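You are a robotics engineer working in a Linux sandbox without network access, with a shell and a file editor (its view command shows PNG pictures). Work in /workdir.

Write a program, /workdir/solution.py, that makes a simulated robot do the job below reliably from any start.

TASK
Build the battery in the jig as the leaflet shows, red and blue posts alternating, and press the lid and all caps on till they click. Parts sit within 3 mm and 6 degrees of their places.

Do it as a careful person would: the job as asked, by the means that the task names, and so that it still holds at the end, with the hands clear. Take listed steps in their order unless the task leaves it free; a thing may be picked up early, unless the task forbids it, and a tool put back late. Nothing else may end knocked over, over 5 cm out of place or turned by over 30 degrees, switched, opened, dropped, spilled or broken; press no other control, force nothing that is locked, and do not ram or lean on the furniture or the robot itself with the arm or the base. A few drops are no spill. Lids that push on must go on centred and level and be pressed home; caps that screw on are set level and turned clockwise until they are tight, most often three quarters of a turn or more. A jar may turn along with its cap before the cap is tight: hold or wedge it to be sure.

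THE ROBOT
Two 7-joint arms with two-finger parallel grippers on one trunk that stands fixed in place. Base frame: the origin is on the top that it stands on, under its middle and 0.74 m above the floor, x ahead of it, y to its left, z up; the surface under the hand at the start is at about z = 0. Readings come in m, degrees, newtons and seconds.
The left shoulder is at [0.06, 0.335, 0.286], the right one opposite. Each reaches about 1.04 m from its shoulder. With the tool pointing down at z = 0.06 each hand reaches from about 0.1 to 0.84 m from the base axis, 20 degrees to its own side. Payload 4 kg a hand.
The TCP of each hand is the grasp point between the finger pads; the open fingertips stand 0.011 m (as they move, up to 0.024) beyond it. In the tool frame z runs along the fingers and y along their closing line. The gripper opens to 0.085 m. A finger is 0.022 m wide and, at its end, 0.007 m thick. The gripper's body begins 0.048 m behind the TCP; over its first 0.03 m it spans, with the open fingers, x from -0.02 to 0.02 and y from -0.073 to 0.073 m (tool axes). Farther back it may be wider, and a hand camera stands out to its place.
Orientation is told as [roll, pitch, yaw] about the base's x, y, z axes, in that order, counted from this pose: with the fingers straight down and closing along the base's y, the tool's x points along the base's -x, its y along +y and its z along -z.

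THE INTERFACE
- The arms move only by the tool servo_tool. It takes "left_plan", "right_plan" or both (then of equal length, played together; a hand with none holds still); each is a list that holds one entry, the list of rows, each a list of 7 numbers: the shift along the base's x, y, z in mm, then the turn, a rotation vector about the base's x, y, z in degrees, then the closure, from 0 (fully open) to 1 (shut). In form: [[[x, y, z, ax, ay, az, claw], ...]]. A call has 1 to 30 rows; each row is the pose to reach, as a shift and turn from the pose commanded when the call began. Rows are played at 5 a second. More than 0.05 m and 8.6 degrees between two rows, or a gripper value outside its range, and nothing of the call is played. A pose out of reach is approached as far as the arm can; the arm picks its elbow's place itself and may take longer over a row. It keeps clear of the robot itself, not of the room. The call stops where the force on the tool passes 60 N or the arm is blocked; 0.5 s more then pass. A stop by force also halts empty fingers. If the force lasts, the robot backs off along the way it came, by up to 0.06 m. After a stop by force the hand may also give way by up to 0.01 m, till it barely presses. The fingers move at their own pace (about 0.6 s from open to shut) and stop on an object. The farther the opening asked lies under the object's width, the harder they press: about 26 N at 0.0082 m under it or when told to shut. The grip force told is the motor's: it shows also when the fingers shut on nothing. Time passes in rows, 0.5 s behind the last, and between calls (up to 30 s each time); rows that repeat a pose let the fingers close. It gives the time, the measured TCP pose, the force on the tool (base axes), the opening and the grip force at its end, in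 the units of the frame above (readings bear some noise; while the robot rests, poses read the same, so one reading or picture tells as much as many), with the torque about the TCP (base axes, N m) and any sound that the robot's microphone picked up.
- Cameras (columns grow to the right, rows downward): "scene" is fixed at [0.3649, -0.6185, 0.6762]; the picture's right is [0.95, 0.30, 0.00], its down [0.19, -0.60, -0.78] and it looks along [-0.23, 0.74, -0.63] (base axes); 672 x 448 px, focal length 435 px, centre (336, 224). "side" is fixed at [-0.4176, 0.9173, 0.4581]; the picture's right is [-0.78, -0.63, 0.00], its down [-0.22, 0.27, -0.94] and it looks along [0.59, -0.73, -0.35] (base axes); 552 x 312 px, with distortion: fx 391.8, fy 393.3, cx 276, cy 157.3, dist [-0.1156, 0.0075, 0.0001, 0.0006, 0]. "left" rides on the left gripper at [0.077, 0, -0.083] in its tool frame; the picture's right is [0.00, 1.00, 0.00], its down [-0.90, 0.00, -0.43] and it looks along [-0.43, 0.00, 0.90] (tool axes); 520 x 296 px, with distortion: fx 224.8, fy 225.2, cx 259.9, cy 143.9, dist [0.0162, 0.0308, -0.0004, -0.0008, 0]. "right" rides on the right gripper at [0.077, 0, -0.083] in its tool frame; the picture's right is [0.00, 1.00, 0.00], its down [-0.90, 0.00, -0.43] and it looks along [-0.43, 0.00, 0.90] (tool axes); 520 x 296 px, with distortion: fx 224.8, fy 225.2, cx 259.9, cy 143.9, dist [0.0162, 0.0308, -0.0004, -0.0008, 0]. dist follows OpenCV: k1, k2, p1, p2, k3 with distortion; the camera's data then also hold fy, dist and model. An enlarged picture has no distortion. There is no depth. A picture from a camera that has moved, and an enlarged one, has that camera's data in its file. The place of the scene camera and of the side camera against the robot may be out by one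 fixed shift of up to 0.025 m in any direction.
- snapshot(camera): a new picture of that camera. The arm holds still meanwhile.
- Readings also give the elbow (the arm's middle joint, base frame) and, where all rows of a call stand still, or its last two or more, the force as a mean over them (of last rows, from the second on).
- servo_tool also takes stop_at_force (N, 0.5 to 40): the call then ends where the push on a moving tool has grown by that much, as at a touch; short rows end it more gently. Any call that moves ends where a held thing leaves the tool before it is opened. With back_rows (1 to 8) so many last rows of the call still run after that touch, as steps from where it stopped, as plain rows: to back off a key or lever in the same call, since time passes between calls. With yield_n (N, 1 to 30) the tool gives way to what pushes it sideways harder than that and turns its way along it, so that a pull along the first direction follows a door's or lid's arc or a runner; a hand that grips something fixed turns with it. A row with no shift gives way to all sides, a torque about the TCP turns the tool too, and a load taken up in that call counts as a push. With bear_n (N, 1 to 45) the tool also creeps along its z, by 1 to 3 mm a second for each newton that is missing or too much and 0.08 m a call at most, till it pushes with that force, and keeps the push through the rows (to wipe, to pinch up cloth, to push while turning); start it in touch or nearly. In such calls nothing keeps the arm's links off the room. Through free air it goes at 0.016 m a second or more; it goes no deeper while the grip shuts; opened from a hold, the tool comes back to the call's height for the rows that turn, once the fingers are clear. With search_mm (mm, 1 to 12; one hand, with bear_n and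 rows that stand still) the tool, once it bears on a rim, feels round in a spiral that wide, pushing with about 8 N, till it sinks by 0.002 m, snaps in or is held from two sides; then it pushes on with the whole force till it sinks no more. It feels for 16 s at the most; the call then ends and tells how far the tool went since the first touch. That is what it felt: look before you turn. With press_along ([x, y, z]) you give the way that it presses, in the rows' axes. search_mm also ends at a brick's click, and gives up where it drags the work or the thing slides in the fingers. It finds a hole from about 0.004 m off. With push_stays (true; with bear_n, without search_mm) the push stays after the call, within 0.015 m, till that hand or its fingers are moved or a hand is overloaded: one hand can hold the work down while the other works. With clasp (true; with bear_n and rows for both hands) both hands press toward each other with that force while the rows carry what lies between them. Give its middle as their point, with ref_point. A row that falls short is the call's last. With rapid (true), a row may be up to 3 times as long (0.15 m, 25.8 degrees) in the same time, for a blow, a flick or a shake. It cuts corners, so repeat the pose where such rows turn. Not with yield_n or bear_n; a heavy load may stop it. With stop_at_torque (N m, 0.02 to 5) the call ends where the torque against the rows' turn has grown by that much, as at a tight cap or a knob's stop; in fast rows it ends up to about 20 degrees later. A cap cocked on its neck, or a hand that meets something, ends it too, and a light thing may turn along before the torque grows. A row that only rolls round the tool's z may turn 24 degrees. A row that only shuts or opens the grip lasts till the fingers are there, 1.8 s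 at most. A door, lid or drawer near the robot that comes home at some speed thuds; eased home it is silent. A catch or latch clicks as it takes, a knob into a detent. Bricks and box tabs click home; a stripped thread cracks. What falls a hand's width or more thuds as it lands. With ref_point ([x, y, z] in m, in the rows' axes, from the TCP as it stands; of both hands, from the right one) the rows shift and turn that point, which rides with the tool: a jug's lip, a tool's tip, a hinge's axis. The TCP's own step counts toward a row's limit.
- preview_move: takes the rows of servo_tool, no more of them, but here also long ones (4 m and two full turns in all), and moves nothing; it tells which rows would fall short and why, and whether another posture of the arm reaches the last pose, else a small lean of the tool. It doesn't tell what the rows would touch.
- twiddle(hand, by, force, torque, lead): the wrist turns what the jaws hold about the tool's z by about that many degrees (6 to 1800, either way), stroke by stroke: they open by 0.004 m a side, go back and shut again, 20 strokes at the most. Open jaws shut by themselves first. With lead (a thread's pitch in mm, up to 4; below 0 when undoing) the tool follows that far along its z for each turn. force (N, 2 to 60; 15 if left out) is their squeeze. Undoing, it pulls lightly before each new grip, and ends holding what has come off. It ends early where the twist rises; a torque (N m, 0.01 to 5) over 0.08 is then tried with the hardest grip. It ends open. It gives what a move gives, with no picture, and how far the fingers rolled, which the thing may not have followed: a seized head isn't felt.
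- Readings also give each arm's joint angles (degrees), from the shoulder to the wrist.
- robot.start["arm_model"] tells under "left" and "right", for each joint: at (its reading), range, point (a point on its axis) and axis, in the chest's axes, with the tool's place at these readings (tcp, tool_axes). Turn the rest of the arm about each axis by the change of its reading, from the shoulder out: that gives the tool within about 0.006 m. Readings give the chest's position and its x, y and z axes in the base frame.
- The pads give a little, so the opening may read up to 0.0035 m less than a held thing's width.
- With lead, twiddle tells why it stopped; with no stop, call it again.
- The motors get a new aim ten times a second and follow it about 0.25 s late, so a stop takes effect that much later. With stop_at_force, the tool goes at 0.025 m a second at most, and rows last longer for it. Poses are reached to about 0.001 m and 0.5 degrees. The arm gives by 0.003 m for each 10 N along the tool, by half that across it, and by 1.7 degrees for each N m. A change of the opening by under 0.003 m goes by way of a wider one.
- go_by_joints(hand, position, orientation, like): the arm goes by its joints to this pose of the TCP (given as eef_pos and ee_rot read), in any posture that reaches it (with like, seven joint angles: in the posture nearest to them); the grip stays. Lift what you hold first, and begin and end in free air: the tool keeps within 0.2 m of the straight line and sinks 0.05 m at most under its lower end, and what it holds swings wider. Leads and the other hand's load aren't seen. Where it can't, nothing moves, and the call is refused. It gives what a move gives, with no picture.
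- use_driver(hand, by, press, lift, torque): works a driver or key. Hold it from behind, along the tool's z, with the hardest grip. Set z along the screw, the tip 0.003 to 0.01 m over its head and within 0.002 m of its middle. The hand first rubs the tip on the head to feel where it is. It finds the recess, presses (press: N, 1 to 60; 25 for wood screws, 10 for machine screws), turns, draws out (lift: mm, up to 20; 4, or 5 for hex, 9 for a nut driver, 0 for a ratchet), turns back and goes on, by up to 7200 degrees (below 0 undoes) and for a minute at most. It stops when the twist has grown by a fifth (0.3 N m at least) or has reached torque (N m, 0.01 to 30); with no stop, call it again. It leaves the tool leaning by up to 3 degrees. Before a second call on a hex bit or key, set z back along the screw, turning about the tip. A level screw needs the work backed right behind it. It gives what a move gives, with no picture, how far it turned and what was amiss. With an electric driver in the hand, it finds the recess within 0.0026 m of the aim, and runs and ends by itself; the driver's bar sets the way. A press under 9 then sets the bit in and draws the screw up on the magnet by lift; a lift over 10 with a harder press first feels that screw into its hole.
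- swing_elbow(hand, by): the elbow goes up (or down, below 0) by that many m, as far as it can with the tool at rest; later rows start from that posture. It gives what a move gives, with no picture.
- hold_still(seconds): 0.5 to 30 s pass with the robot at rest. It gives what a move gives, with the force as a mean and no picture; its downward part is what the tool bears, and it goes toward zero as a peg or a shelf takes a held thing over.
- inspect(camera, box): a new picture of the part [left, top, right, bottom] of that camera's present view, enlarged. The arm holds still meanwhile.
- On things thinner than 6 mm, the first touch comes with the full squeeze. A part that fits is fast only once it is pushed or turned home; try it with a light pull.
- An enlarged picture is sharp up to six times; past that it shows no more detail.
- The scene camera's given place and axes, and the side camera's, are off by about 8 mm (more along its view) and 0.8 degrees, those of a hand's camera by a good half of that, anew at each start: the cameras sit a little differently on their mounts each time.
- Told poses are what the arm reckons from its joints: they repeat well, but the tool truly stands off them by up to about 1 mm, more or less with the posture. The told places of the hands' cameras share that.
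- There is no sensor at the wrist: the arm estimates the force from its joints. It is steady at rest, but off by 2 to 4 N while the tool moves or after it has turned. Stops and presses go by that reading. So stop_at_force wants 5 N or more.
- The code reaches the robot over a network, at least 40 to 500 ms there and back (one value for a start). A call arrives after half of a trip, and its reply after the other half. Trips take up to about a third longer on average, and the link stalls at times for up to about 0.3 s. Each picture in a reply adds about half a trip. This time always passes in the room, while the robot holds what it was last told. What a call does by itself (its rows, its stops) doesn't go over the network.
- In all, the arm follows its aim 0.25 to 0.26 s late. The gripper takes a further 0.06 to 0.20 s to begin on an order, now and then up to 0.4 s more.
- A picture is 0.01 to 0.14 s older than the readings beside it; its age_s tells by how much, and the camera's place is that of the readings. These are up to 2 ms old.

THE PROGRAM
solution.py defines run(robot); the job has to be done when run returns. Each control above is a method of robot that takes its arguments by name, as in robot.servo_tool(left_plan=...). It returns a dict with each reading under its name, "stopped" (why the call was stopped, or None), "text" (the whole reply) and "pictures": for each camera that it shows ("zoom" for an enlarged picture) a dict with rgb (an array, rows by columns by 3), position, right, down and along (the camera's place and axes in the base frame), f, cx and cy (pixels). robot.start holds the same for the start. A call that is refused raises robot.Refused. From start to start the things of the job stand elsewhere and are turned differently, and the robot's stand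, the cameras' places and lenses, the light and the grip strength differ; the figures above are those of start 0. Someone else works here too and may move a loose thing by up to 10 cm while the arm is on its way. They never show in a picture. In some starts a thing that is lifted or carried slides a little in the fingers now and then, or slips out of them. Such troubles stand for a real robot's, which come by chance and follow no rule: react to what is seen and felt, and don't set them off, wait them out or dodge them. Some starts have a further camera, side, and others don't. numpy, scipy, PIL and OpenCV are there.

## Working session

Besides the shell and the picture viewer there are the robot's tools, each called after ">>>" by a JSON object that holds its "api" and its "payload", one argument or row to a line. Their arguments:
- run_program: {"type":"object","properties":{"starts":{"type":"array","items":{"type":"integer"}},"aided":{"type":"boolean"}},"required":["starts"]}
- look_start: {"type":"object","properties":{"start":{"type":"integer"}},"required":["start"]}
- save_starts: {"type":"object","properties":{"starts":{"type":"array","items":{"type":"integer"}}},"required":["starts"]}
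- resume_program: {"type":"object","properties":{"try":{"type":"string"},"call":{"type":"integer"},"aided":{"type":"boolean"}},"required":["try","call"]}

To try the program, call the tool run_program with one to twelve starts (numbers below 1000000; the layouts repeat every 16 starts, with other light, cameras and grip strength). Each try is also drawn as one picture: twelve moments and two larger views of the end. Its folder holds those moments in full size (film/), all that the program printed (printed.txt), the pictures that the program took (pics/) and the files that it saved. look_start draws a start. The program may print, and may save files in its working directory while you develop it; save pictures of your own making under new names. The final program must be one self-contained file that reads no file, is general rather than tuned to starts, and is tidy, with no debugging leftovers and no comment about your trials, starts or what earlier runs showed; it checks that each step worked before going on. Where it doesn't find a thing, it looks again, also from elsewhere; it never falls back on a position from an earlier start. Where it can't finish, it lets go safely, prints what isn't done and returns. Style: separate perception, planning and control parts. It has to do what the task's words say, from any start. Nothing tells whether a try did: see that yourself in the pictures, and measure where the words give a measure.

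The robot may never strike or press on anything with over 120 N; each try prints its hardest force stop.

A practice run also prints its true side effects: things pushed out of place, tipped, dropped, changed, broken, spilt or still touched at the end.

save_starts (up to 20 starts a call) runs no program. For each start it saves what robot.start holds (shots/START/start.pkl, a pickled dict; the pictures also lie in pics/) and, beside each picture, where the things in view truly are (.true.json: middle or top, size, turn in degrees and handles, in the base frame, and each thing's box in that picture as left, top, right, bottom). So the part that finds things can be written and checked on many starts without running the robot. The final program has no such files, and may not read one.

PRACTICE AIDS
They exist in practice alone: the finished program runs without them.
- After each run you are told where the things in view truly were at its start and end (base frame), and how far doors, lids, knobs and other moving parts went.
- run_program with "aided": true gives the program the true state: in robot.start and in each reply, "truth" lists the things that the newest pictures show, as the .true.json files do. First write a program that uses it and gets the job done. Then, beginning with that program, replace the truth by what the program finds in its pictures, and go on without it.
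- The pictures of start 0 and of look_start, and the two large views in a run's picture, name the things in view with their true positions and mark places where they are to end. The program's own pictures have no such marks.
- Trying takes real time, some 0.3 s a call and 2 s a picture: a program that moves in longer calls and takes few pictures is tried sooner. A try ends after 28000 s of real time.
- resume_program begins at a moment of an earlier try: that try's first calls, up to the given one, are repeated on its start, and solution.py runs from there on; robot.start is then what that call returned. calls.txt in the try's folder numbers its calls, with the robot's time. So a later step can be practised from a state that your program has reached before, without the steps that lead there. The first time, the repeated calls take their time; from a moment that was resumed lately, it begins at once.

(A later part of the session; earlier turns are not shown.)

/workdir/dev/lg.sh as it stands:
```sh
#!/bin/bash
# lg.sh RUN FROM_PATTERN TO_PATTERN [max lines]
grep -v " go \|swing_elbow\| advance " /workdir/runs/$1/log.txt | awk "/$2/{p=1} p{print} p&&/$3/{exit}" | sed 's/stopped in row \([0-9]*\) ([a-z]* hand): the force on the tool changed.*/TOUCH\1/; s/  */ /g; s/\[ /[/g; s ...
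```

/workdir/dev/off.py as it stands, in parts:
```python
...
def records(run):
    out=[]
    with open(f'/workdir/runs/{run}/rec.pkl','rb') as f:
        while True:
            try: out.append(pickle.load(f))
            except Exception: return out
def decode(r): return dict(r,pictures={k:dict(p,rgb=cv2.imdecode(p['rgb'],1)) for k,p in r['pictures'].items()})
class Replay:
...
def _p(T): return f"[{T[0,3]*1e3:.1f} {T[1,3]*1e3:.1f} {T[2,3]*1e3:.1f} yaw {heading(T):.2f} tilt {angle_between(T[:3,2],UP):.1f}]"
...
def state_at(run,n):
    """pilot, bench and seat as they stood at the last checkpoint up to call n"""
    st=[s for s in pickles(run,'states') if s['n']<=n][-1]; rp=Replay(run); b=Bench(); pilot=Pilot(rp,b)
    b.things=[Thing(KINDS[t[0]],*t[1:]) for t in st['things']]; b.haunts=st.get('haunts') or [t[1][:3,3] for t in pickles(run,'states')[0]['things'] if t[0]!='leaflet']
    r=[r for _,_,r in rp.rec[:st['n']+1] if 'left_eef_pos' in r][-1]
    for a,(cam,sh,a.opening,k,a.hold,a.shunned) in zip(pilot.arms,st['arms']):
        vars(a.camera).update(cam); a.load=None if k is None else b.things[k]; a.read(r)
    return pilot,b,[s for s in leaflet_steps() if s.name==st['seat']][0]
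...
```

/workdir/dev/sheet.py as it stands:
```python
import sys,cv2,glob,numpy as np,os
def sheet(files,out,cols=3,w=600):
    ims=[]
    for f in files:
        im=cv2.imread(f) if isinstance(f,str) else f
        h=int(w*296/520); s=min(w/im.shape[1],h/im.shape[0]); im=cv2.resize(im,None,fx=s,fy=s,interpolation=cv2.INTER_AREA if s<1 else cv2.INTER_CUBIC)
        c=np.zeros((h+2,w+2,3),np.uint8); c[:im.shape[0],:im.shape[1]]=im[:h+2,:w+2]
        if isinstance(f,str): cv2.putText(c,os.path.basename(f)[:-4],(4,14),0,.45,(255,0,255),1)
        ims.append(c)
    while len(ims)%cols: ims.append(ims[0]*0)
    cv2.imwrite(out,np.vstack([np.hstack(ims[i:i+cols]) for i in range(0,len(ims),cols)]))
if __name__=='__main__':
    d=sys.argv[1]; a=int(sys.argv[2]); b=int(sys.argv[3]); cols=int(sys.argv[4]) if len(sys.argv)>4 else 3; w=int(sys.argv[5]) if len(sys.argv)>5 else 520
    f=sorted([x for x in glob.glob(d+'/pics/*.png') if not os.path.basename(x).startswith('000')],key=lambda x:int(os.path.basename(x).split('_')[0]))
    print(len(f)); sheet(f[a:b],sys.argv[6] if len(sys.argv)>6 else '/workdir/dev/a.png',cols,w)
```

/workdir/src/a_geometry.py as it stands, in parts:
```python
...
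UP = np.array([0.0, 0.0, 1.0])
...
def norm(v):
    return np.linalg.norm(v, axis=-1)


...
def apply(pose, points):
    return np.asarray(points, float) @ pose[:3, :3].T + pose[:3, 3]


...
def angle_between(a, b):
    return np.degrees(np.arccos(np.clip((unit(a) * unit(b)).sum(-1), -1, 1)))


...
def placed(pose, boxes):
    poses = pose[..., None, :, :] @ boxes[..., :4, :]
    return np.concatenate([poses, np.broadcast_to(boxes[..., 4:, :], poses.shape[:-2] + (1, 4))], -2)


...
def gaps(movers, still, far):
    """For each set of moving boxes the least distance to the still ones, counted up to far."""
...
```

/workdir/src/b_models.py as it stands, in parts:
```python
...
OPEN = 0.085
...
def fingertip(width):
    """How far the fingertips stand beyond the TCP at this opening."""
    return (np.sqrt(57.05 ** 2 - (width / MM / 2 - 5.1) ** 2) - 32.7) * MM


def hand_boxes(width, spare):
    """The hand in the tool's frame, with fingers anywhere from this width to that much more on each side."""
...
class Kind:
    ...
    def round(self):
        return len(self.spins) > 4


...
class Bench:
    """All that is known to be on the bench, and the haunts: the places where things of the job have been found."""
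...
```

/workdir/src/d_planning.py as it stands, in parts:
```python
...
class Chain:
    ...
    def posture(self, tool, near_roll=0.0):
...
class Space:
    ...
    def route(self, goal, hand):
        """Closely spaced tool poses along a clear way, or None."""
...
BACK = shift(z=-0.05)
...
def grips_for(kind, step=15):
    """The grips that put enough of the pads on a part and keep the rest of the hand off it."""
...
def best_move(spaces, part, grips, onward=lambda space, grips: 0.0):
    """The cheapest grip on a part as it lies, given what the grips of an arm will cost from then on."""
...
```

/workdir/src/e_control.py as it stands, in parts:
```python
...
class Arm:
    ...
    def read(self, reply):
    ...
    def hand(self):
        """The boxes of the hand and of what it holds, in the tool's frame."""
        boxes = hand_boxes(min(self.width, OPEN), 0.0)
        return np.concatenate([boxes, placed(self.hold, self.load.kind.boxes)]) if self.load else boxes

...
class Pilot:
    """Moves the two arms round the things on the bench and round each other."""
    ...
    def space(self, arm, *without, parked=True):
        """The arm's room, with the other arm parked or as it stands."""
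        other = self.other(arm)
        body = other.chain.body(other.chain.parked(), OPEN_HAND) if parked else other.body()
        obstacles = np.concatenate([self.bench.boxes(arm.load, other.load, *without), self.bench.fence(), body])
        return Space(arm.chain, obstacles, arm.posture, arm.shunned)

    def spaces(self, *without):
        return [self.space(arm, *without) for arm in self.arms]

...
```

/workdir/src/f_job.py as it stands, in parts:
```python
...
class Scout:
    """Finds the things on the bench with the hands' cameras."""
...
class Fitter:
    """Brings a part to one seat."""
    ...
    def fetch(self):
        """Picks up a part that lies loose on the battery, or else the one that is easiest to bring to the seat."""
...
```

View /workdir/runs/029_start68/film.png

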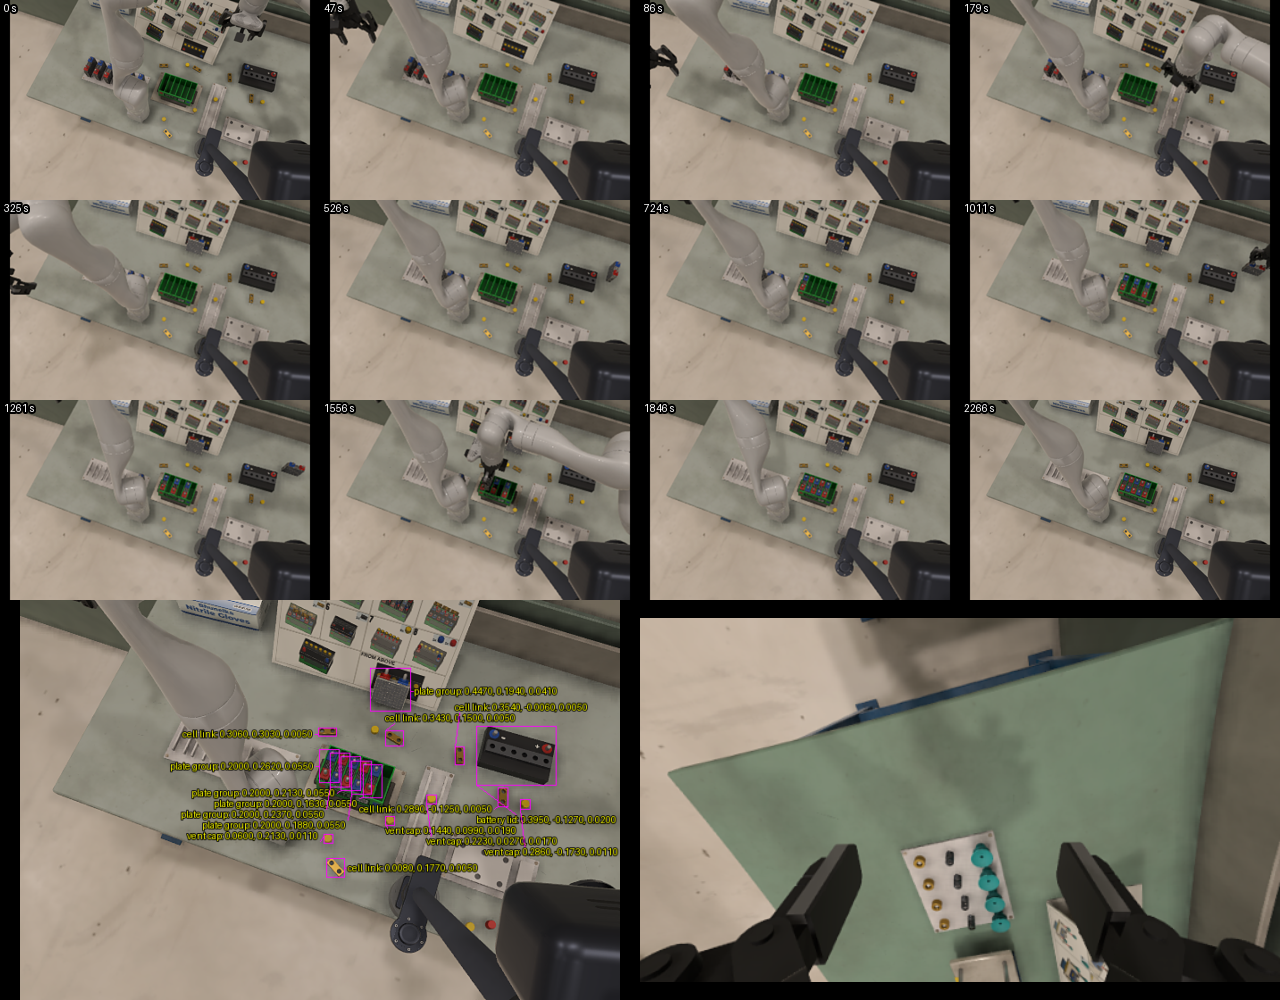

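```bash
cd /workdir && grep -n "^def \|^class \|^# ----" src/c_perception.py | tr '\n' ';' | cut -c1-1800; echo; awk '/^def find_spots/{p=1} p' src/c_perception.py
```

```text
10:def tint_of(rgb, tint):;20:def told_pose(picture):;25:class Camera:;45:class View:;107:# ---- Fitting a shape to the edges in pictures ---------------------------------------------------------;109:def match_edges(shape, pose, view, boxes, reach, backdrop=NOTHING):;144:def spread(*values):;154:class Fit:;159:def fit(shape, pose, views, boxes, reach, freedom=ANY_WAY, about=None, cameras=(), backdrop=NOTHING):;204:def edge_slopes(points, outward, about):;209:def best_fit(shape, poses, views, boxes, reach, keep=3, backdrop=NOTHING, **options):;220:def balance_colours(views):;226:def mount_by_fingers(views, width):;238:def set_up_camera(views, width):;246:# ---- Finding the fixtures in wide views ---------------------------------------------------------------;248:class Overhead:;302:def distinct(items, count, alike):;311:def find_case(views):;318:def find_tray(kind, views, jig, boxes):;326:def label_to_front(pose, views, boxes):;339:# ---- Finding the parts by their colours ---------------------------------------------------------------;342:class Spot:;350:def patches(view, tint, known):;364:def meeting(eyes_a, rays_a, eyes_b, rays_b):;374:def find_spots(views, tint, known, least=1.55):;400:def marked_poses(kind, red, blue):;412:def find_marked(kind, views, known, boxes):;427:def lying_poses(kind, spot):;434:def find_large(kinds, spot, views, bench):;444:def outline(view, spot, known, boxes):;459:def outlined_poses(kind, point, outlines):;475:def find_small(kinds, spot, views, bench):;487:def settled(kind, pose):;

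def find_spots(views, tint, known, least=1.55):
    """Spots of a colour, about as large as a cap or a link; those on which most views agree come first."""
    screens = np.concatenate([MAST[2:]] + [thing.boxes() for thing in known if thing.kind is LEAFLET])
    sightings = np.array([np.r_[view.eye, view.rays(pixels.mean(0)[None])[0], len(pixels) / view.focal ** 2]
                          for view in views for pixels in patches(view, tint, known)
                          if view.clear_at(pixels).mean() > 0.6]).reshape(-1, 7)
    sightings = sightings[sightings[:, 5] < -0.3]
    floor = sightings[:, :3] - sightings[:, 3:6] * (sightings[:, 2:3] - 0.012) / sightings[:, 5:6]
    free = ~blocked(floor, sightings[:, :3], screens).any(0)
    eyes, rays, sizes = np.split(sightings[free], [3, 6], axis=1)
    first, second = np.triu_indices(len(rays), 1)
    points, miss = meeting(eyes[first], rays[first], eyes[second], rays[second])
    points = np.r_[points[(miss < 7 * MM) & (points[:, 2] > -0.008) & (points[:, 2] < 0.14)], floor[free]]
    ways = points[:, None] - eyes
    areas = sizes[:, 0] * (norm(ways) / MM) ** 2
    votes = np.maximum(1 - (norm(np.cross(ways, rays)) / (8 * MM)) ** 2, 0) * (areas > 50) * (areas < 2500)
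    spots = []
    while votes.size and votes.sum(1).max() > least:
        k = votes.sum(1).argmax()
        across = (np.eye(3) - rays[:, :, None] * rays[:, None]) * votes[k, :, None, None]
        pull = np.linalg.solve(across.sum(0) + 0.01 * np.eye(3), np.einsum('nij,nj->i', across, ways[k]))
        spots.append(Spot(tint, points[k] - pull, votes[k].sum()))
        votes[:, votes[k] > 0] = 0
    return spots


def marked_poses(kind, red, blue):
    """The poses that put a kind's red and blue marks on two points, the upright one first."""
    def axes(a, b):
        return frame((a + b) / 2, pointing(b - a, UP))

    marks = [np.multiply(kind.marks[tint], MM) for tint in ('red', 'blue')]
    if abs(norm(blue - red) - norm(marks[1] - marks[0])) > 7 * MM:
        return []
    poses = axes(red, blue) @ turn('z', sorted(range(-180, 180, 15), key=abs)) @ inverse(axes(*marks))
    return [pose for pose in poses if kind.lowest(pose) > -0.2 * kind.shape.radius]


def find_marked(kind, views, known, boxes):
    """The fits of the things of a kind that have a red and a blue mark, the best first."""
    fits = []
    for red, blue in itertools.product(*[find_spots(views, tint, known) for tint in ('red', 'blue')]):
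        if poses := marked_poses(kind, red.point, blue.point):
            near = [view for view in views if view.clear_at(view.project((red.point + blue.point) / 2))]
            if kind is not LEAFLET:
                fits.append(best_fit(kind.shape, poses, near or views, boxes, 6 * MM))
            elif abs(red.point[2] + blue.point[2] - 2 * kind.marks['red'][2] * MM) < 0.025:
                pose = level(poses[0][:3, 3] * [1, 1, 0], heading(poses[0]))
                fits.append(fit(kind.shape, pose, views, boxes, 8 * MM, ON_BENCH))
    fits = sorted((found for found in fits if found.support > 0.66), key=lambda found: -found.support)
    return distinct(fits, kind.count, lambda a, b: distance(a.pose, b.pose) < 0.015)


def lying_poses(kind, spot):
    """The poses at rest that put one of a kind's marks under a spot."""
    turns = (turn('z', np.arange(0, 360, 10))[:, None] @ kind.rests).reshape(-1, 4, 4)[:, :3, :3]
    poses = frame(spot.point - 2 * MM * UP - turns @ kind.marks[spot.tint] * MM, turns)
    return [pose for pose in poses if kind.lowest(pose) > -0.01]


def find_large(kinds, spot, views, bench):
    """The kind of large part that fits the close views of a spot best, however it lies, and its fit."""
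    reds, blues = ([other for other in find_spots(views, tint, bench.in_sight())
                    if norm(other.point - spot.point) < 0.15] for tint in ('red', 'blue'))
    choices = [(kind, marked_poses(kind, red.point, blue.point)) for kind in kinds for red in reds for blue in blues]
    choices += [(kind, lying_poses(kind, other)) for kind in kinds for other in reds + blues]
    return max(((kind, best_fit(kind.shape, poses, views, bench.boxes(), 6 * MM)) for kind, poses in choices if poses),
               key=lambda found: found[1].support, default=(None, Fit(None, 0.0)))


def outline(view, spot, known, boxes):
    """Rows of a direction across the line of sight and how far the patch at the spot reaches that way."""
    sight, pixel = spot.point - view.eye, view.pixel_size(spot.point)
    found = patches(view, spot.tint, known)
    near = [(norm(pixels - view.project(spot.point)) * pixel < 14 * MM).sum() for pixels in found]
    if max(near, default=0) * (pixel / MM) ** 2 < 40:
        return np.zeros((0, 4))
    rays = view.rays(found[np.argmax(near)])
    points = rays * (sight @ sight / (rays @ sight))[:, None] - sight
    directions = ALL_ROUND[:, :3, 0] @ pointing(sight, view.pose[:3, 0]).T
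    farthest = points[(points @ directions.T).argmax(0)]
    free = view.shows(spot.point + farthest + 3 * MM * directions - 0.02 * unit(sight), boxes)
    return np.c_[directions, (farthest * directions).sum(1)][free]


def outlined_poses(kind, point, outlines):
    """The poses of a small part that explain its outlines best; each of them may be shifted a little."""
    directions, extents = np.split(np.concatenate(outlines), [3], axis=1)
    slopes = np.c_[directions, block_diag(*[rows[:, :3] for rows in outlines])]
    solver = np.linalg.solve(slopes.T @ slopes + np.diag([0.01] * 3 + [1.0] * 3 * len(outlines)), slopes.T)
    yaw, pitch, roll = np.mgrid[0:360:15, 0:181:15, 0:1 if kind.round else 180:15].reshape(3, -1)
    turns = (turn('z', yaw) @ turn('y', pitch) @ turn('x', roll))[:, :3, :3]
    vertices = turns @ kind.shape.vertices.T
    misses = extents.T - (directions @ vertices).max(2)
    shifts = misses @ solver.T
    sunk = np.maximum(-(point[2] + shifts[:, 2] + vertices[:, 2].min(1)) - 3 * MM, 0)
    order = np.argsort(np.abs(misses - shifts @ slopes.T).mean(1) + 0.2 * sunk)
    best = distinct(order[:300], 4, lambda a, b: np.abs(misses[a] - misses[b]).mean() < 0.3 * MM)
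    return list(frame(point + shifts[best, :3], turns[best]))


def find_small(kinds, spot, views, bench):
    """The kind of small part that fits the close views of a spot best, and its fit."""
    known, boxes = bench.in_sight(), bench.boxes()
    nearby = [other for other in find_spots(views, spot.tint, known) if norm(other.point - spot.point) < 0.02]
    spot = max(nearby + [spot], key=lambda other: other.votes)
    outlines = [rows for view in views if len(rows := outline(view, spot, known, boxes)) > 8]
    choices = list(itertools.combinations(outlines, 2)) + [outlines] * (len(outlines) > 2)
    return max(((kind, fit(kind.shape, pose, views, boxes, 3 * MM, backdrop=bench.backdrop(kind)))
                for kind in kinds for choice in choices for pose in outlined_poses(kind, spot.point, choice)),
               key=lambda found: found[1].support, default=(None, Fit(None, 0.0)))


def settled(kind, pose):
    """The pose made truly level, and set on the bench, where it is nearly so."""
    if kind.round and abs(pose[2, 2]) < 0.99:
        pose = pose @ turn('z', np.degrees(np.arctan2(-pose[2, 1], -pose[2, 0])))
    ups = np.concatenate([(pose @ kind.spins)[:, :3, :3] @ rest[2, :3] for rest in kind.rests])
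    up = ups[ups[:, 2].argmax()]
    if angle_between(up, UP) < np.degrees(1.8 * MM / min(kind.shape.radius, 0.06)):
        middle = frame(apply(pose, kind.shape.middle))
        pose = middle @ motion(np.r_[0, 0, 0, np.cross(up, UP)]) @ inverse(middle) @ pose
    lowest = kind.lowest(pose)
    return moved(pose, -lowest * UP) if lowest < 2.5 * MM else pose
```

```bash
cd /workdir && cat > dev/t24.py <<'EOF'
from off import *
import re
out=[]
for d in sorted(glob.glob('/workdir/runs/0*/rec.pkl')):
    run=d.split('/')[-2]
    if run<'013': continue
    R=records(run); rp=Replay.__new__(Replay)
    try: rp.start=decode(R[0][2]); pilot=Pilot(rp,Bench())
    except Exception as e: continue
    for n,(nm,kw,r) in enumerate(R):
        if nm=='servo_tool' and 'text' in r:
            a=pilot.arms['right_plan' in kw]; a.read(r)
            for c in pilot.arms:
                sh=c.chain.shoulder; tip=apply(a.tool,[0,0,fingertip(min(a.width,OPEN))])-sh*[1,1,0]
                if norm(tip[:2])<0.1:
                    H=placed(a.tool,hand_boxes(min(a.width,OPEN),0.)); G=np.array([gaps(H[None,i:i+1],c.chain.column[:1],0.1)[0] for i in range(len(H))])
                    out.append((G.min(),run,n,a.side,c.side,G.argmin(),a.width,tip,angle_between(a.tool[:3,2],-UP),'meet' in r['text'],G[[0,3]].min()))
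pickle.dump(out,open('/tmp/near.pkl','wb'))
for g,run,n,s,c,i,w,tip,lean,meet,gf in sorted([o for o in out if not o[9]],key=lambda o:o[-1])[:22]:
    print(run,n,s,'col',c,f'gap {g*1e3:.1f} piece {i} fingergap {gf*1e3:.1f} w {w*1e3:.0f} r {norm(tip[:2])*1e3:.0f} az {np.degrees(np.arctan2(tip[1],tip[0])):.0f} z {tip[2]*1e3:.0f} lean {lean:.0f}')
EOF
cd dev && time python3 t24.py; python3 - <<'EOF'
from off import *
R=records('029_start70')
for n in (587,603): print([l for l in R[n][2]['text'].split('\n') if 'reach' in l], len(R[n][1]['right_plan'][0]))
EOF
```

```text
027_start58 386 left col right gap -0.2 piece 2 fingergap 1.7 w 20 r 72 az 66 z 6 lean 25
024_start42 441 right col right gap 1.0 piece 7 fingergap 2.3 w 0 r 63 az 61 z 25 lean 42
019_start26 419 left col right gap 1.0 piece 1 fingergap 2.5 w 21 r 73 az 67 z 6 lean 25
019_start26 421 left col right gap 1.0 piece 2 fingergap 2.6 w 18 r 72 az 67 z 40 lean 25
027_start58 387 left col right gap 0.1 piece 2 fingergap 2.7 w 18 r 72 az 66 z 6 lean 25
024_start42 424 right col right gap 2.3 piece 1 fingergap 3.0 w 0 r 65 az 61 z 29 lean 42
027_start58 388 left col right gap 0.5 piece 2 fingergap 3.1 w 18 r 72 az 66 z 40 lean 25
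029_start74 683 left col right gap 1.6 piece 2 fingergap 3.4 w 21 r 74 az 68 z 5 lean 25
019_start26 420 left col right gap 2.1 piece 1 fingergap 3.6 w 18 r 73 az 67 z 6 lean 25
029_start74 685 left col right gap 1.8 piece 2 fingergap 4.1 w 18 r 73 az 68 z 40 lean 25
029_start74 684 left col right gap 1.9 piece 2 fingergap 4.5 w 18 r 74 az 68 z 5 lean 25
029_start71 369 left col right gap 2.9 piece 2 fingergap 5.6 w 30 r 80 az 67 z 17 lean 30
025_start39 469 left col right gap 1.4 piece 5 fingergap 7.2 w 30 r 82 az 70 z 8 lean 30
027_start40 605 left col left gap 8.9 piece 0 fingergap 8.9 w 0 r 71 az -138 z 21 lean 54
024_start34 370 left col right gap 0.6 piece 8 fingergap 10.0 w 53 r 85 az 127 z 6 lean 15
029_start66 399 left col right gap 0.7 piece 8 fingergap 10.0 w 53 r 85 az 127 z 5 lean 15
029_start71 371 left col right gap 5.7 piece 2 fingergap 10.3 w 18 r 80 az 67 z 51 lean 31
029_start71 370 left col right gap 5.1 piece 2 fingergap 10.4 w 18 r 80 az 67 z 16 lean 30
019_start18 432 left col right gap 1.5 piece 8 fingergap 10.5 w 53 r 86 az 128 z 6 lean 15
024_start29 409 right col right gap 10.8 piece 3 fingergap 10.8 w 18 r 71 az -119 z 53 lean 45
028_start61 400 right col right gap 11.3 piece 3 fingergap 11.3 w 18 r 73 az -121 z 52 lean 45
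024_start34 371 left col right gap 0.6 piece 8 fingergap 11.3 w 41 r 85 az 128 z 4 lean 15
["right hand out of reach, approached as far as the arm can: row 10 (row 10: the arm would meet the robot's body; short by 0.004 m and 0.0 degrees)"] 19
["right hand out of reach, approached as far as the arm can: row 9 (row 9: the arm would meet the robot's body; short by 0.004 m and 0.0 degrees)"] 18
real	0m11.510s
user	0m8.496s
sys	0m2.061s
```

```bash
cd /workdir && sed -n 75,300p src/b_models.py | grep -v '^$' | awk '/^class Thing/{p=1} /^(GROUP|LINK|VENT|LEAFLET|LID) =|^def (cap|leaflet|terminal)/{q=9} p||q>0{print; q--}'
```

```text
LEAFLET = Kind(
    'leaflet',
    Shape([block((1, 310), (-210, 210), (-1, 0), pose=SLOPE, spacing=12 * MM),
           block((18, 86), (-157.5, -43.5), (0, 0.1), pose=SLOPE, tint='black', creases=False)]),
    np.concatenate([placed(SLOPE, together(box((0, 310), (-210, 210), (-6, 0), 3))),
                    placed(shift(0.19) @ turn('y', -100), together(box((0, 250), (-210, 210), (0, 30), 5)))]),
    marks={'red': (15, -55.5, 26), 'blue': (15, -145, 26)}, rests=[np.eye(4)])
GROUP = Kind(
    'plate group',
    Shape([block((-39, 39), (-9.85, 9.85), (0, 62.5), **COARSE)] + [
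        solid for x, tint in ((-POST_X, 'red'), (POST_X, 'blue')) for solid in (
            block((x - 12.15, x + 12.15), (-10.1, 10.1), (63.7, 68.9), bevel=1, tint=tint),
            lathe([(6.55, 68.9), (6.55, COLLAR_TOP)], x, sides=20, tint=tint, creases=False),
            lathe([(4.05, COLLAR_TOP), (4.05, 84.7), (2.55, 87)], x, sides=20, creases=False))]),
    count=6, marks={'red': (-POST_X, 0, 69), 'blue': (POST_X, 0, 69)},
    pinches=[Pinch(level([0, 0, 79.5 * MM], 90), 52.6 * MM, (1, 5.2)),
LINK = Kind(
    'cell link',
    Shape([block((-20.5, 20.5), (-7.75, 7.75), (-5, 5), tint='yellow', **FINE)],
          [rim(x, 0, 5 * side, 5.37, side) for x in (-12.3, 12.3) for side in (-1, 1)]),
    count=5, marks={'yellow': (0, 0, 0)},
    pinches=[*[Pinch(shift(x * MM), 15.5 * MM, (9, 5), abs(x) / 5) for x in (0, -11, 11)],
             Pinch(turn('x', 90), 10 * MM, (7, 7.5), 1), Pinch(turn('z', 90), 41 * MM, (7.5, 5), 3)],
    spins=FLIPS, rests=[np.eye(4), turn('x', 90)], rise=0.018)
LID = Kind(
    'lid',
    Shape([block((-47.1, 47.1), (-78.7, 78.7), (0, 26.4), **COARSE),
           block((VENT_X - 13.65, VENT_X + 13.65), (-74.3, 74.3), (26.4, STRIP_TOP), **COARSE)] + [
        solid for tint, y in TERMINAL_Y.items() for solid in (
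            lathe([(11, 26.4), (11, TERMINAL_SEAT)], TERMINAL_X, y, tint=tint, creases=False),
            lathe([(5, TERMINAL_SEAT), (5, 37.1), (4, 40)], TERMINAL_X, y, sides=20, creases=False))],
        [rim(VENT_X, y, STRIP_TOP, 6.15) for y in CELL_Y]),
    marks={tint: (TERMINAL_X, y, TERMINAL_SEAT) for tint, y in TERMINAL_Y.items()},
def leaflet_steps():
    """The seats in the order in which the leaflet fills them."""
    def seat(where, kind, base, position, yaw=0):
        return Seat(f'{kind.name} {where}'.strip(), kind, base, level(np.multiply(position, MM), yaw))
    odd_then_even = (0, 2, 4, 1, 3, 5)
    return [
        *[seat(f'in cell {k + 1}', GROUP, CASE, (0, CELL_Y[k], CELL_FLOOR), 180 * k) for k in odd_then_even],
        *[seat(f'{k + 1}-{k + 2}', LINK, CASE, (POST_X * (-1) ** k, CELL_Y[k:k + 2].mean(), LINK_SEAT), 90)
          for k in odd_then_even[:-1]],
class Thing:
    """A thing where it is believed to be, with the seat that it fills."""
    kind: Kind
    pose: np.ndarray
    seat: Seat = None
    @property
    def middle(self):
        return apply(self.pose, self.kind.shape.middle)
    def boxes(self):
        return placed(self.pose, self.kind.boxes)
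    def within(self, place, sideways=3 * MM, upwards=3 * MM, degrees=6):
        own = inverse(place) @ self.pose
        turned = angle_between(own[:3, 2], UP) if self.kind.round else turn_between(own, self.kind.spins).min()
        return norm(own[:2, 3]) < sideways and own[2, 3] < upwards and turned < degrees
    def mark(self, tint):
        return apply(self.pose, np.multiply(self.kind.marks[tint], MM))
class Bench:
    """All that is known to be on the bench, and the haunts: the places where things of the job have been found."""
    def __init__(self):
        self.things, self.haunts = [], []
    def add(self, kind, pose):
        self.things.append(Thing(kind, pose))
        if kind is not LEAFLET:
            self.haunts.append(pose[:3, 3])
        return self.things[-1]
    def all(self, kind):
        return [thing for thing in self.things if thing.kind is kind]
    def loose(self, *kinds):
        return [thing for thing in self.things if thing.kind in kinds and not thing.seat]
    def lacks(self, kind):
        return len(self.all(kind)) < kind.count
    def place_of(self, seat):
        return self.all(seat.base)[0].pose @ seat.pose
    def empty(self, seats):
        return [seat for seat in seats if not any(thing.seat is seat for thing in self.things)]
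    def on_battery(self, part):
        x, y, _ = apply(inverse(self.all(CASE)[0].pose), part.middle) / MM
        return abs(x) < 48 and abs(y) < 80
    def in_sight(self, *without):
        """The things, but for those named and those under the lid."""
        covered = (GROUP, LINK) if any(lid.seat for lid in self.all(LID)) else ()
        return [thing for thing in self.things if thing not in without and thing.kind not in covered]
    def boxes(self, *without):
        return np.concatenate([MAST] + [thing.boxes() for thing in self.in_sight(*without)])
    def screens(self, thing):
        """The boxes that may hide a thing."""
        return np.concatenate([self.boxes(thing), placed(thing.pose, JIG) if thing.kind is CASE else NOTHING])
    def backdrop(self, kind, *without):
        """The boxes of those pieces of parts that have the colours of a kind."""
        return np.array([piece for part in self.in_sight(*without) if part.kind in PARTS
                         for piece, solid in zip(part.boxes(), part.kind.shape.solids)
                         if solid.tint in kind.marks]).reshape(-1, 5, 4)
    def fence(self):
        """Boxes over whatever else may stand away from the haunts, and for the wall behind the leaflet."""
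        if self.lacks(LEAFLET):
            return together(box((250, 900), (-1500, 1500), (0, 300)), box((-500, 900), (-1500, 1500), (0, 120)),
                            box((660, 900), (-1500, 1500), (0, 1500)))
        wall = bounds(self.all(LEAFLET)[0].boxes())[1][:, 0].max() / MM + 20
        x, y, _ = np.transpose(self.haunts) / MM
        strips = np.arange(-1200, 1200, 100)
        begins = np.where(np.abs(y - strips[:, None] - 50) < 270, x + 220, -500).max(1)
        return np.concatenate([box((begins, 900), (strips, strips + 100), (0, 110)),
                               [box((wall, 1200), (-1500, 1500), (0, 1500))]])
```

```bash
cd /workdir && W=150 bash dev/lg.sh 029_start70 "DONE vent cap of cell 3" "DONE vent cap of cell 5" 60 | grep -v "refit\|set_fingers\|lower\|TOUCH"; echo;  W=150 bash dev/lg.sh 029_start70 "DONE plate group in cell 4" "DONE plate group in cell 6" 60 | grep -v "set_fingers\|lower\|TOUCH\|find_marked.*\[\]"
```

```text
983s #449 fill DONE vent cap of cell 3 clicks 4 cpu 2.2
983s #449 take right vent cap [28.4 -627.8 11.0 yaw 178.6 tilt 0.0] w 18 lean 15 in tool [-9.2 0. 25.1]
994s #454 put right seat [205.3 -212.6 117.0 yaw -104.9 tilt 0.0] lean 15
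996s #455 reply [0.027, -0.6276, 0.0706] F [-2.5, 2.1, 2.1] w 0.0 stopped in row 1 (right hand): the held thing left the tool; the commanded pose is n
997s #456 TROUBLE a vent cap has slipped out of the fingers 
1014s #469 find_small yellow [-8. -603. 9.] views [465, 467, 469] vent cap [-8.1 -603.1 12.5 yaw -35.0 tilt 178.6] 0.88 cpu 2.1
1014s #469 add vent cap [-8.1 -603.1 11.0 yaw -35.0 tilt 180.0] 
1014s #469 take left vent cap [224.3 -464.2 11.0 yaw -22.5 tilt 0.0] w 18 lean 30 in tool [-10.3 0. 24.6]
1036s #476 put left seat [205.3 -212.6 117.0 yaw -44.9 tilt 0.0] lean 30
1052s #486 fill DONE vent cap of cell 4 clicks 5 cpu 6.2
1052s #486 take left vent cap [96.6 -209.0 9.0 yaw -1.9 tilt 90.0] w 18 lean 0 in tool [-4.5 0. 20.7]
1063s #488 TROUBLE a vent cap is not where it was 
1078s #495 find_small yellow [195. -121. 12.] views [] none 
1166s #553 find_small yellow [114. -330. 9.] views [544, 546, 553] vent cap [114.9 -330.8 9.3 yaw 65.7 tilt 88.8] 0.92 cpu 1.9
1166s #553 add vent cap [114.9 -330.8 9.0 yaw 140.7 tilt 90.0] 
1166s #553 take right vent cap [-8.1 -603.1 11.0 yaw -35.0 tilt 180.0] w 18 lean 65 in tool [-3.9 0. 18.8]
1195s #559 put right bench [240.0 -685.3 13.0 yaw 135.0 tilt 90.0] lean 25
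1211s #567 take right vent cap [240.3 -685.5 9.0 yaw 44.9 tilt 90.0] w 18 lean 15 in tool [-12.3 -0. 21.9]
1225s #573 put right seat [205.3 -237.2 117.0 yaw 135.1 tilt 0.0] lean 75
1240s #583 fill DONE vent cap of cell 5 clicks 6 cpu 35.7

398s #211 fill DONE plate group in cell 4 clicks 0 cpu 10.3
398s #211 take right plate group [119.8 -155.4 12.2 yaw 96.7 tilt 85.1] w 53 lean 55 in tool [39.7 0. 88.1]
415s #215 TROUBLE the right arm finds no way 
415s #215 take right plate group [119.8 -155.4 12.2 yaw 96.7 tilt 85.1] w 53 lean 45 in tool [-59.1 -0. 77.7]
415s #215 TROUBLE the right arm finds no way 
415s #215 take right plate group [119.8 -155.4 12.2 yaw 96.7 tilt 85.1] w 53 lean 70 in tool [12.6 0. 93.6]
415s #215 TROUBLE the right arm finds no way 
415s #215 take right plate group [119.8 -155.4 12.2 yaw 96.7 tilt 85.1] w 53 lean 45 in tool [59.1 0. 77.7]
415s #215 TROUBLE the right arm finds no way 
415s #215 take right plate group [119.8 -155.4 12.2 yaw 96.7 tilt 85.1] w 53 lean 40 in tool [-64.2 -0. 73. ]
462s #221 refit plate group sup 0.53 NONE moved [0. 0. 0.] [-0. -0. 0.] 
462s #221 TROUBLE a plate group is not where it was 
488s #230 find_marked plate group [0.86] cpu 1.0
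488s #230 add plate group [120.2 -156.1 11.9 yaw 95.8 tilt 82.4] 
488s #230 take right plate group [120.2 -156.1 11.9 yaw 95.8 tilt 82.4] w 53 lean 48 in tool [-53.6 -0. 81.9]
488s #230 TROUBLE the right arm finds no way 
488s #230 take right plate group [120.2 -156.1 11.9 yaw 95.8 tilt 82.4] w 53 lean 72 in tool [5.8 0. 95.1]
488s #230 TROUBLE the right arm finds no way 
488s #230 take right plate group [120.2 -156.1 11.9 yaw 95.8 tilt 82.4] w 53 lean 43 in tool [55.1 0. 80.2]
488s #230 TROUBLE the right arm finds no way 
488s #230 take right plate group [120.2 -156.1 11.9 yaw 95.8 tilt 82.4] w 53 lean 43 in tool [-55.1 -0. 80.2]
530s #234 refit plate group sup 0.80 [122.6 -156.3 12.0 yaw 96.3 tilt 82.3] moved [2.4 -0.2 0. ] [0.1 0.1 -0.7] 
540s #237 put right seat [200.1 -262.2 12.6 yaw -179.9 tilt 0.0] lean 40
553s #241 refit held plate group sup 0.74 [199.3 -276.1 113.0 yaw -176.5 tilt 8.5] moved [-0.5 -14. 3.9] [1.6 8.6 -3. ] 
553s #242 refit case sup 1.00 [200.5 -200.7 1.1 yaw 0.1 tilt 0.0] moved [0.6 -0. 0.5] [-0. 0. 0.] 
553s #242 put right seat [200.1 -262.2 12.6 yaw -179.9 tilt 0.0] lean 32
561s #245 refit held plate group sup 0.84 [199.7 -262.2 106.6 yaw -179.9 tilt 0.4] moved [0.2 0.4 -1.7] [0.2 0.1 -0.1] 
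561s #246 refit case sup 0.63 [200.6 -200.7 1.2 yaw 0.1 tilt 0.0] moved [0.7 -0. 0.6] [-0. 0. 0.] 
581s #249 reply [0.1984, -0.2514, 0.18] F [-1.2, 3.1, 4.2] w 0.0516 the right tool went since the first touch: [-0.002, 0.001, -0.0015]
581s #249 TROUBLE the part came down on something 
582s #250 put right bench [300.0 -5.3 4.0 yaw -135.0 tilt 0.0] lean 31
589s #252 refit held plate group sup 0.77 [300.5 -5.3 100.3 yaw -133.4 tilt 0.2] moved [-0. -0.4 0.8] [0.9 -0.2 -1.5] 
599s #257 refit plate group sup 0.91 [305.5 -11.1 -0.2 yaw -135.5 tilt 0.0] moved [5.5 -5.8 -0.2] [-0.2 0. 0.5] 
599s #257 take left plate group [305.4 -11.2 0.0 yaw -135.5 tilt 0.0] w 53 lean 0 in tool [-0. 0. 96.3]
615s #263 refit plate group sup 0.77 [304.0 -11.5 -0.2 yaw -135.5 tilt 0.1] moved [-1.5 -0.4 -0.2] [0. 0.1 -0.1] 
625s #266 put left seat [200.1 -262.2 12.6 yaw -179.9 tilt 0.0] lean 0
629s #268 refit held plate group sup 0.80 [199.1 -263.5 108.1 yaw 179.9 tilt 0.6] moved [-0.4 -0.4 -0.4] [0. 0.4 0. ] 
629s #269 refit case sup 1.00 [199.0 -199.9 0.9 yaw 0.2 tilt 0.0] moved [-1. 0.8 0.3] [0. -0. -0.1] 
638s #274 refit plate group sup 0.78 [199.8 -260.4 11.8 yaw -179.6 tilt 0.0] moved [0.6 1. -0.1] [-0. -0. -0.2] 
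638s #274 fill DONE plate group in cell 6 clicks 0 cpu 94.1
```

```bash
cd /workdir && W=130 bash dev/lg.sh 029_start74 "DONE plate group in cell 4" "DONE plate group in cell 6" 160 | grep -v "set_fingers\|lower\|find_marked\|refit case" | head -48
```

```text
473s #218 fill DONE plate group in cell 4 clicks 0 cpu 12.5
473s #218 take left plate group [139.0 -31.8 23.8 yaw 22.8 tilt 90.0] w 78 lean 0 in tool [-40. 0. 9.7]
483s #220 refit plate group sup 0.73 [138.6 -31.1 23.8 yaw 22.9 tilt 89.8] moved [-0.4 0.7 -0. ] [0. 0.2 -0. ] 
495s #223 put left bench [300.0 -16.7 14.1 yaw 180.0 tilt 90.0] lean 0
503s #226 refit held plate group sup 0.88 [300.6 -16.9 105.1 yaw -179.7 tilt 87.0] moved [0.4 -0.5 -4.7] [-0.1 3. 0. ] 
511s #228 reply [0.2996, 0.0248, 0.0215] F [-0.3, 0.0, -1.7] w 0.0792 TOUCH17
514s #231 refit plate group sup 0.74 [299.9 -16.2 10.0 yaw 179.9 tilt 90.1] moved [-0.1 0.5 -0.1] [0.1 -0.1 0.1] 
514s #231 take right plate group [299.9 -16.2 10.1 yaw 179.9 tilt 90.0] w 53 lean 15 in tool [-84.8 0. 37.3]
538s #238 refit plate group sup 0.28 NONE moved [0. 0. 0.] [-0. -0. -0.] 
538s #238 TROUBLE a plate group is not where it was 
550s #245 add plate group [314.9 53.9 10.1 yaw -179.9 tilt 90.0] 
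550s #245 take right plate group [314.9 53.9 10.1 yaw -179.9 tilt 90.0] w 53 lean 15 in tool [-84.8 0. 37.3]
562s #248 refit plate group sup 0.83 [314.2 53.1 9.4 yaw 179.9 tilt 89.8] moved [-0.6 -0.8 -0.7] [0.1 0.2 0.2] 
573s #251 put right seat [200.0 -261.6 12.0 yaw -180.0 tilt 0.0] lean 75
594s #257 refit held plate group sup 0.81 [198.3 -242.8 106.1 yaw 179.8 tilt 12.4] moved [-0.4 18.8 -1.6] [0. 12.5 0.2] 
594s #258 put right seat [200.0 -261.6 12.0 yaw -180.0 tilt 0.0] lean 62
617s #262 reply [0.2778, -0.36, 0.2781] F [-6.4, -3.9, 3.4] w 0.0 heard: thud | stopped in row 9 (right hand): the held thing left
618s #263 TROUBLE a plate group has slipped out of the fingers 
631s #271 add plate group [285.2 -339.2 26.3 yaw 95.7 tilt 92.5] 
660s #277 TROUBLE a plate group has been slid out of a corner 
684s #287 add plate group [268.5 -338.8 25.3 yaw 93.3 tilt 93.1] 
712s #293 TROUBLE a plate group has been slid out of a corner 
722s #300 add plate group [291.5 -340.9 20.8 yaw 95.0 tilt 90.7] 
736s #302 reply [0.2482, -0.3448, 0.0592] F [0.2, 1.5, 1.9] w 0.0 TOUCH19
742s #304 TROUBLE a plate group has been slid out of a corner 
750s #310 add plate group [262.8 -341.0 20.2 yaw 89.9 tilt 90.0] 
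769s #313 reply [0.2199, -0.341, 0.0568] F [1.6, 1.7, 3.5] w 0.0 TOUCH19
775s #315 TROUBLE a plate group has been slid out of a corner 
782s #321 add plate group [294.2 -341.7 23.7 yaw 92.0 tilt 93.8] 
803s #325 TROUBLE a plate group has been slid out of a corner 
816s #332 add plate group [259.4 -342.4 22.2 yaw 91.0 tilt 91.5] 
830s #334 reply [0.2158, -0.3431, 0.0572] F [0.8, -2.8, 3.9] w 0.0 TOUCH16
836s #336 TROUBLE a plate group has been slid out of a corner 
847s #342 add plate group [285.1 -352.7 21.8 yaw 93.3 tilt 90.0] 
847s #342 take left plate group [285.1 -352.7 21.8 yaw 93.3 tilt 90.0] w 78 lean 0 in tool [40. 0. 5.2]
857s #344 refit plate group sup 0.77 [284.5 -351.9 21.8 yaw 93.4 tilt 89.9] moved [-0.5 0.8 0. ] [-0.1 -0.1 -0.2] 
868s #347 put left bench [300.0 -16.7 14.1 yaw -0.0 tilt 90.0] lean 0
872s #348 reply [0.2999, 0.0233, 0.1168] F [1.2, -0.6, 0.4] w 0.0 heard: thud | stopped in row 15 (left hand): the held thing left
873s #349 TROUBLE a plate group has slipped out of the fingers 
885s #356 add plate group [322.2 -58.4 10.1 yaw 8.6 tilt 90.0] 
885s #356 take right plate group [322.2 -58.4 10.1 yaw 8.6 tilt 90.0] w 53 lean 50 in tool [51.1 0. 82.2]
912s #361 refit plate group sup 0.77 [321.7 -58.4 9.8 yaw 8.5 tilt 90.0] moved [-0.5 -0. -0.3] [-0.1 -0. 0.1] 
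921s #364 reply [0.3078, 0.0369, 0.0884] F [0.8, 1.4, 0.2] w 0.0 stopped in row 12 (right hand): the held thing left the tool; the
922s #365 TROUBLE a plate group has slipped out of the fingers 
934s #373 add plate group [304.4 -65.0 10.1 yaw -14.7 tilt 90.0] 
934s #373 take left plate group [304.4 -65.0 10.1 yaw -14.7 tilt 90.0] w 78 lean 30 in tool [-34.6 -0. 29.7]
958s #378 refit plate group sup 0.82 [303.8 -65.6 9.3 yaw -15.1 tilt 89.9] moved [-0.7 -0.5 -0.8] [0.3 0.1 0.3] 
969s #381 put left bench [300.0 103.3 4.0 yaw 135.0 tilt 0.0] lean 60
```

```bash
cd /workdir && cat > dev/t25.py <<'EOF'
from off import *
from off import _p
for run,n in (('029_start67',294),('029_start70',211),('028_start51',447),('027_start69',518),('027_start53',612),('025_start35',252),('025_start35',439)):
    pilot,b,seat=state_at(run,n); F=Fitter(pilot,Scout(pilot,b),b,seat)
    got={}
    F.take=lambda arm,part,tool,width: got.update(arm=arm,part=part,tool=tool,width=width)
    if any(a.load for a in pilot.arms): print(run,n,'loaded'); continue
    F.fetch(); a=got['arm']; q=a.chain.posture(got['tool']@BACK); a.width=got['width']+0.012
    t=time.time(); way=pilot.space(a).route(got['tool']@BACK,a.hand())
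    print(run,n,a.side,seat.name,_p(got['part'].pose),q.round(),'way',way is not None,round(time.time()-t,1))
    if way is not None and '67' in run: print(a.chain.posture(way[::40]).round(),way[::40,:3,3].round(2))
    ways=F.ways(True)
    for k in (0,1):
        sp=pilot.spaces(got['part'])[k:k+1]
        for step in (15,5):
            m=best_move(sp,got['part'],grips_for(seat.kind,step),ways.onward); print('   arm',k,step,round(m.cost,1),m.tool is not None and sp[0].chain.posture(m.tool).round())
EOF
cd dev && time python3 t25.py
```

```text
029_start67 294 right cell link 2-3 [16.2 -225.2 5.0 yaw 172.08 tilt 180.0] [156.  44. 125. -14.  56. 176.] way True 5.0
[[ 49.   4. 135.  -1.  41. -41.]
 [ 59.   5. 134.  -1.  44. -21.]
 [ 70.   6. 134.  -2.  48.  -1.]
 [ 80.   7. 133.  -3.  52.  19.]
 [ 91.   8. 133.  -3.  56.  39.]
 [101.   9. 132.  -4.  59.  59.]
 [112.  10. 132.  -5.  63.  79.]
 [122.  11. 131.  -5.  67.  99.]
 [133.  12. 131.  -6.  70. 119.]
 [143.  13. 130.  -6.  74. 139.]
 [154.  14. 130.  -7.  78. 159.]
 [159.  17. 125.  -9.  82. 172.]
 [156.  31. 122. -12.  72. 172.]] [[ 0.22 -0.15  0.16]
 [ 0.18 -0.14  0.16]
 [ 0.14 -0.14  0.16]
 [ 0.1  -0.15  0.16]
 [ 0.07 -0.16  0.16]
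 [ 0.05 -0.17  0.17]
 [ 0.03 -0.19  0.17]
 [ 0.02 -0.21  0.18]
 [ 0.01 -0.23  0.19]
 [ 0.   -0.25  0.2 ]
 [ 0.   -0.26  0.21]
 [-0.02 -0.25  0.22]
 [-0.05 -0.21  0.15]]
   arm 0 15 11.9 [ -94.   45.  101.   -3.   19. -173.]
   arm 0 5 11.2 [ -94.   46.   95.   -1.   28. -175.]
   arm 1 15 11.6 [ 154.   50.  131.  -18.   45. -180.]
   arm 1 5 11.6 [ 154.   50.  131.  -18.   45. -180.]
029_start70 211 right plate group in cell 6 [119.8 -155.4 12.2 yaw 96.74 tilt 85.1] [ 161.   51.  126.  -28.   58. -178.] way False 2.6
   arm 0 15 37.9 [ -99.   48.   89.   12.   49. -113.]
   arm 0 5 37.9 [ -99.   48.   89.   12.   49. -113.]
   arm 1 15 14.2 [ 157.   56.  131.  -35.   49. -171.]
   arm 1 5 14.2 [ 157.   56.  131.  -35.   49. -171.]
028_start51 447 loaded
027_start69 518 loaded
027_start53 612 loaded
025_start35 252 right cell link 5-6 [14.3 -224.9 5.0 yaw -7.89 tilt 0.0] [156.  44. 127. -14.  54. 177.] way False 4.9
   arm 0 15 12.2 [ -94.   45.  101.   -3.   19. -174.]
   arm 0 5 11.6 [ -94.   46.   95.   -1.   28. -175.]
   arm 1 15 11.0 [ 154.   50.  132.  -19.   43. -179.]
   arm 1 5 11.0 [ 154.   50.  132.  -19.   43. -179.]
025_start35 439 loaded
real	0m43.143s
user	0m41.929s
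sys	0m0.582s
```

```bash
cd /workdir && sed -n 1,200p src/a_geometry.py | grep -v '^$' | awk '/^def (gaps|blocked|bounds|box|rod|together|placed|between)/{p=1} /^def (frame|shift|turn|level|inverse|apply|moved|motion|step_of|pointing|heading|wrap|unit|norm|distance|turn_between|angle_between)|^class/{p=0} p'; sed -n '/^def patches/,/^def find_spots/p' src/c_perception.py | grep -v '^$'
```

```text
def between(a, b, shares):
    """Poses on the straight way from a to b."""
    shares = np.asarray(shares, float)[:, None]
    whole = Rotation.from_matrix(b[:3, :3] @ a[:3, :3].T).as_rotvec()
    return frame(a[:3, 3] + shares * (b[:3, 3] - a[:3, 3]),
                 Rotation.from_rotvec(shares * whole).as_matrix() @ a[:3, :3])
def box(x, y, z, skin=0.0):
    """A box with a rounded skin, from its extents in mm: its pose, then a row of half sizes and the skin."""
    ends = np.stack(np.broadcast_arrays(*x, *y, *z, -skin, skin), -1) * MM
    low, high = ends[..., 0::2], ends[..., 1::2]
    return np.concatenate([frame((low + high)[..., :3] / 2), np.abs(high - low)[..., None, :] / 2], -2)
def rod(a, b, radius):
    """The box that is a round rod from a to b."""
    way = np.asarray(b, float) - a
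    sizes = np.stack(np.broadcast_arrays(0.0, 0.0, norm(way) / 2, radius), -1)
    pose = frame(a + way / 2, pointing(way, np.eye(3)[np.abs(way).argmin(-1)]))
    return np.concatenate([pose, sizes[..., None, :]], -2)
def together(*boxes):
    return np.stack(np.broadcast_arrays(*boxes), -3)
def placed(pose, boxes):
    poses = pose[..., None, :, :] @ boxes[..., :4, :]
    return np.concatenate([poses, np.broadcast_to(boxes[..., 4:, :], poses.shape[:-2] + (1, 4))], -2)
def bounds(boxes):
    reach = (np.abs(boxes[..., :3, :3]) * boxes[..., 4:, :3]).sum(-1) + boxes[..., 4, 3:]
    return boxes[..., :3, 3] - reach, boxes[..., :3, 3] + reach
def box_gaps(a, b):
    """The distances between pairs of boxes, by separating axes; below zero they overlap."""
    relative = inverse(b[:, :4]) @ a[:, :4]
    axes, middle = relative[:, :3, :3], relative[:, None, :3, 3]
    rows, half_a, half_b = np.swapaxes(axes, 1, 2), a[:, 4:, :3], b[:, 4:, :3]
    on_a = middle
    for _ in range(4):
        on_b = np.clip(on_a, -half_b, half_b)
        on_a = middle + np.clip((on_b - middle) @ axes, -half_a, half_a) @ rows
    crossed = [rows @ np.cross(np.eye(3), axis) for axis in np.eye(3)]
    tried = np.concatenate([np.broadcast_to(np.eye(3), rows.shape), rows, *crossed, on_a - on_b], 1) + 1e-9
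    apart = np.abs(np.einsum('pkj,pj->pk', tried, middle[:, 0]))
    apart -= np.einsum('pkj,pj->pk', np.abs(tried), half_b[:, 0])
    apart -= np.einsum('pkj,pj->pk', np.abs(tried @ axes), half_a[:, 0])
    return (apart / np.sqrt(np.einsum('pkj,pkj->pk', tried, tried))).max(1) - a[:, 4, 3] - b[:, 4, 3]
def gaps(movers, still, far):
    """For each set of moving boxes the least distance to the still ones, counted up to far."""
    least = np.full(len(movers), far)
    if len(movers) and len(still):
        (low, high), (still_low, still_high) = bounds(movers), bounds(still)
        near = True
        for axis in range(3):
            near &= low[..., axis, None] - far < still_high[:, axis]
            near &= high[..., axis, None] + far > still_low[:, axis]
        pairs = np.argwhere(near)
        for first in range(0, len(pairs), 4000):
            n, k, m = pairs[first:first + 4000].T
            np.minimum.at(least, n, box_gaps(movers[n, k], still[m]))
    return least
def blocked(points, eyes, boxes, grow=0.0):
    """For each box and each point, whether the box lies between the point and its eye."""
    way = eyes - np.atleast_2d(points)
    start = (points + 2 * MM * unit(way) - boxes[:, None, :3, 3]) @ boxes[:, :3, :3]
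    way = way @ boxes[:, :3, :3] + 1e-12
    half = boxes[:, 4:, :3] + boxes[:, 4:, 3:] + grow
    a, b = (-half - start) / way, (half - start) / way
    enter, leave = np.minimum(a, b).max(-1), np.maximum(a, b).min(-1)
    off_axis = np.abs(start[..., 0] * way[..., 1] - start[..., 1] * way[..., 0]) / norm(way[..., :2])
    girth = norm(boxes[:, 4:, :2]) + boxes[:, 4:, 3] + grow
def patches(view, tint, known):
    """The pixels of each patch of a colour that none of the known things accounts for."""
    mask = view.mask(tint)
    for thing in known:
        if angle_between(thing.middle - view.eye, view.pose[:3, 2]) < 60:
            rim_width = 1 + round(1.5 * MM / view.pixel_size(thing.middle))
            for solid in thing.kind.shape.solids:
                if solid.tint == tint:
                    hull = cv2.convexHull(np.rint(view.project(apply(thing.pose, solid.vertices))).astype(np.int32))
                    cv2.polylines(cv2.fillConvexPoly(mask, hull, 0), [hull], True, 0, 2 * rim_width)
    count, labels, stats, _ = cv2.connectedComponentsWithStats(mask)
    return [np.argwhere(labels == k)[:, ::-1] for k in range(1, count) if stats[k, cv2.CC_STAT_AREA] > 7]
def meeting(eyes_a, rays_a, eyes_b, rays_b):
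    """Where pairs of rays come closest, and by how much they miss each other."""
    cosine = (rays_a * rays_b).sum(1)
    on_a, on_b = ((rays * (eyes_b - eyes_a)).sum(1) for rays in (rays_a, rays_b))
    sine2 = np.maximum(1 - cosine ** 2, 1e-9)
    a = eyes_a + ((on_a - cosine * on_b) / sine2)[:, None] * rays_a
    b = eyes_b + ((cosine * on_a - on_b) / sine2)[:, None] * rays_b
    return (a + b) / 2, np.where(sine2 > 0.02, norm(a - b), np.inf)
def find_spots(views, tint, known, least=1.55):
```

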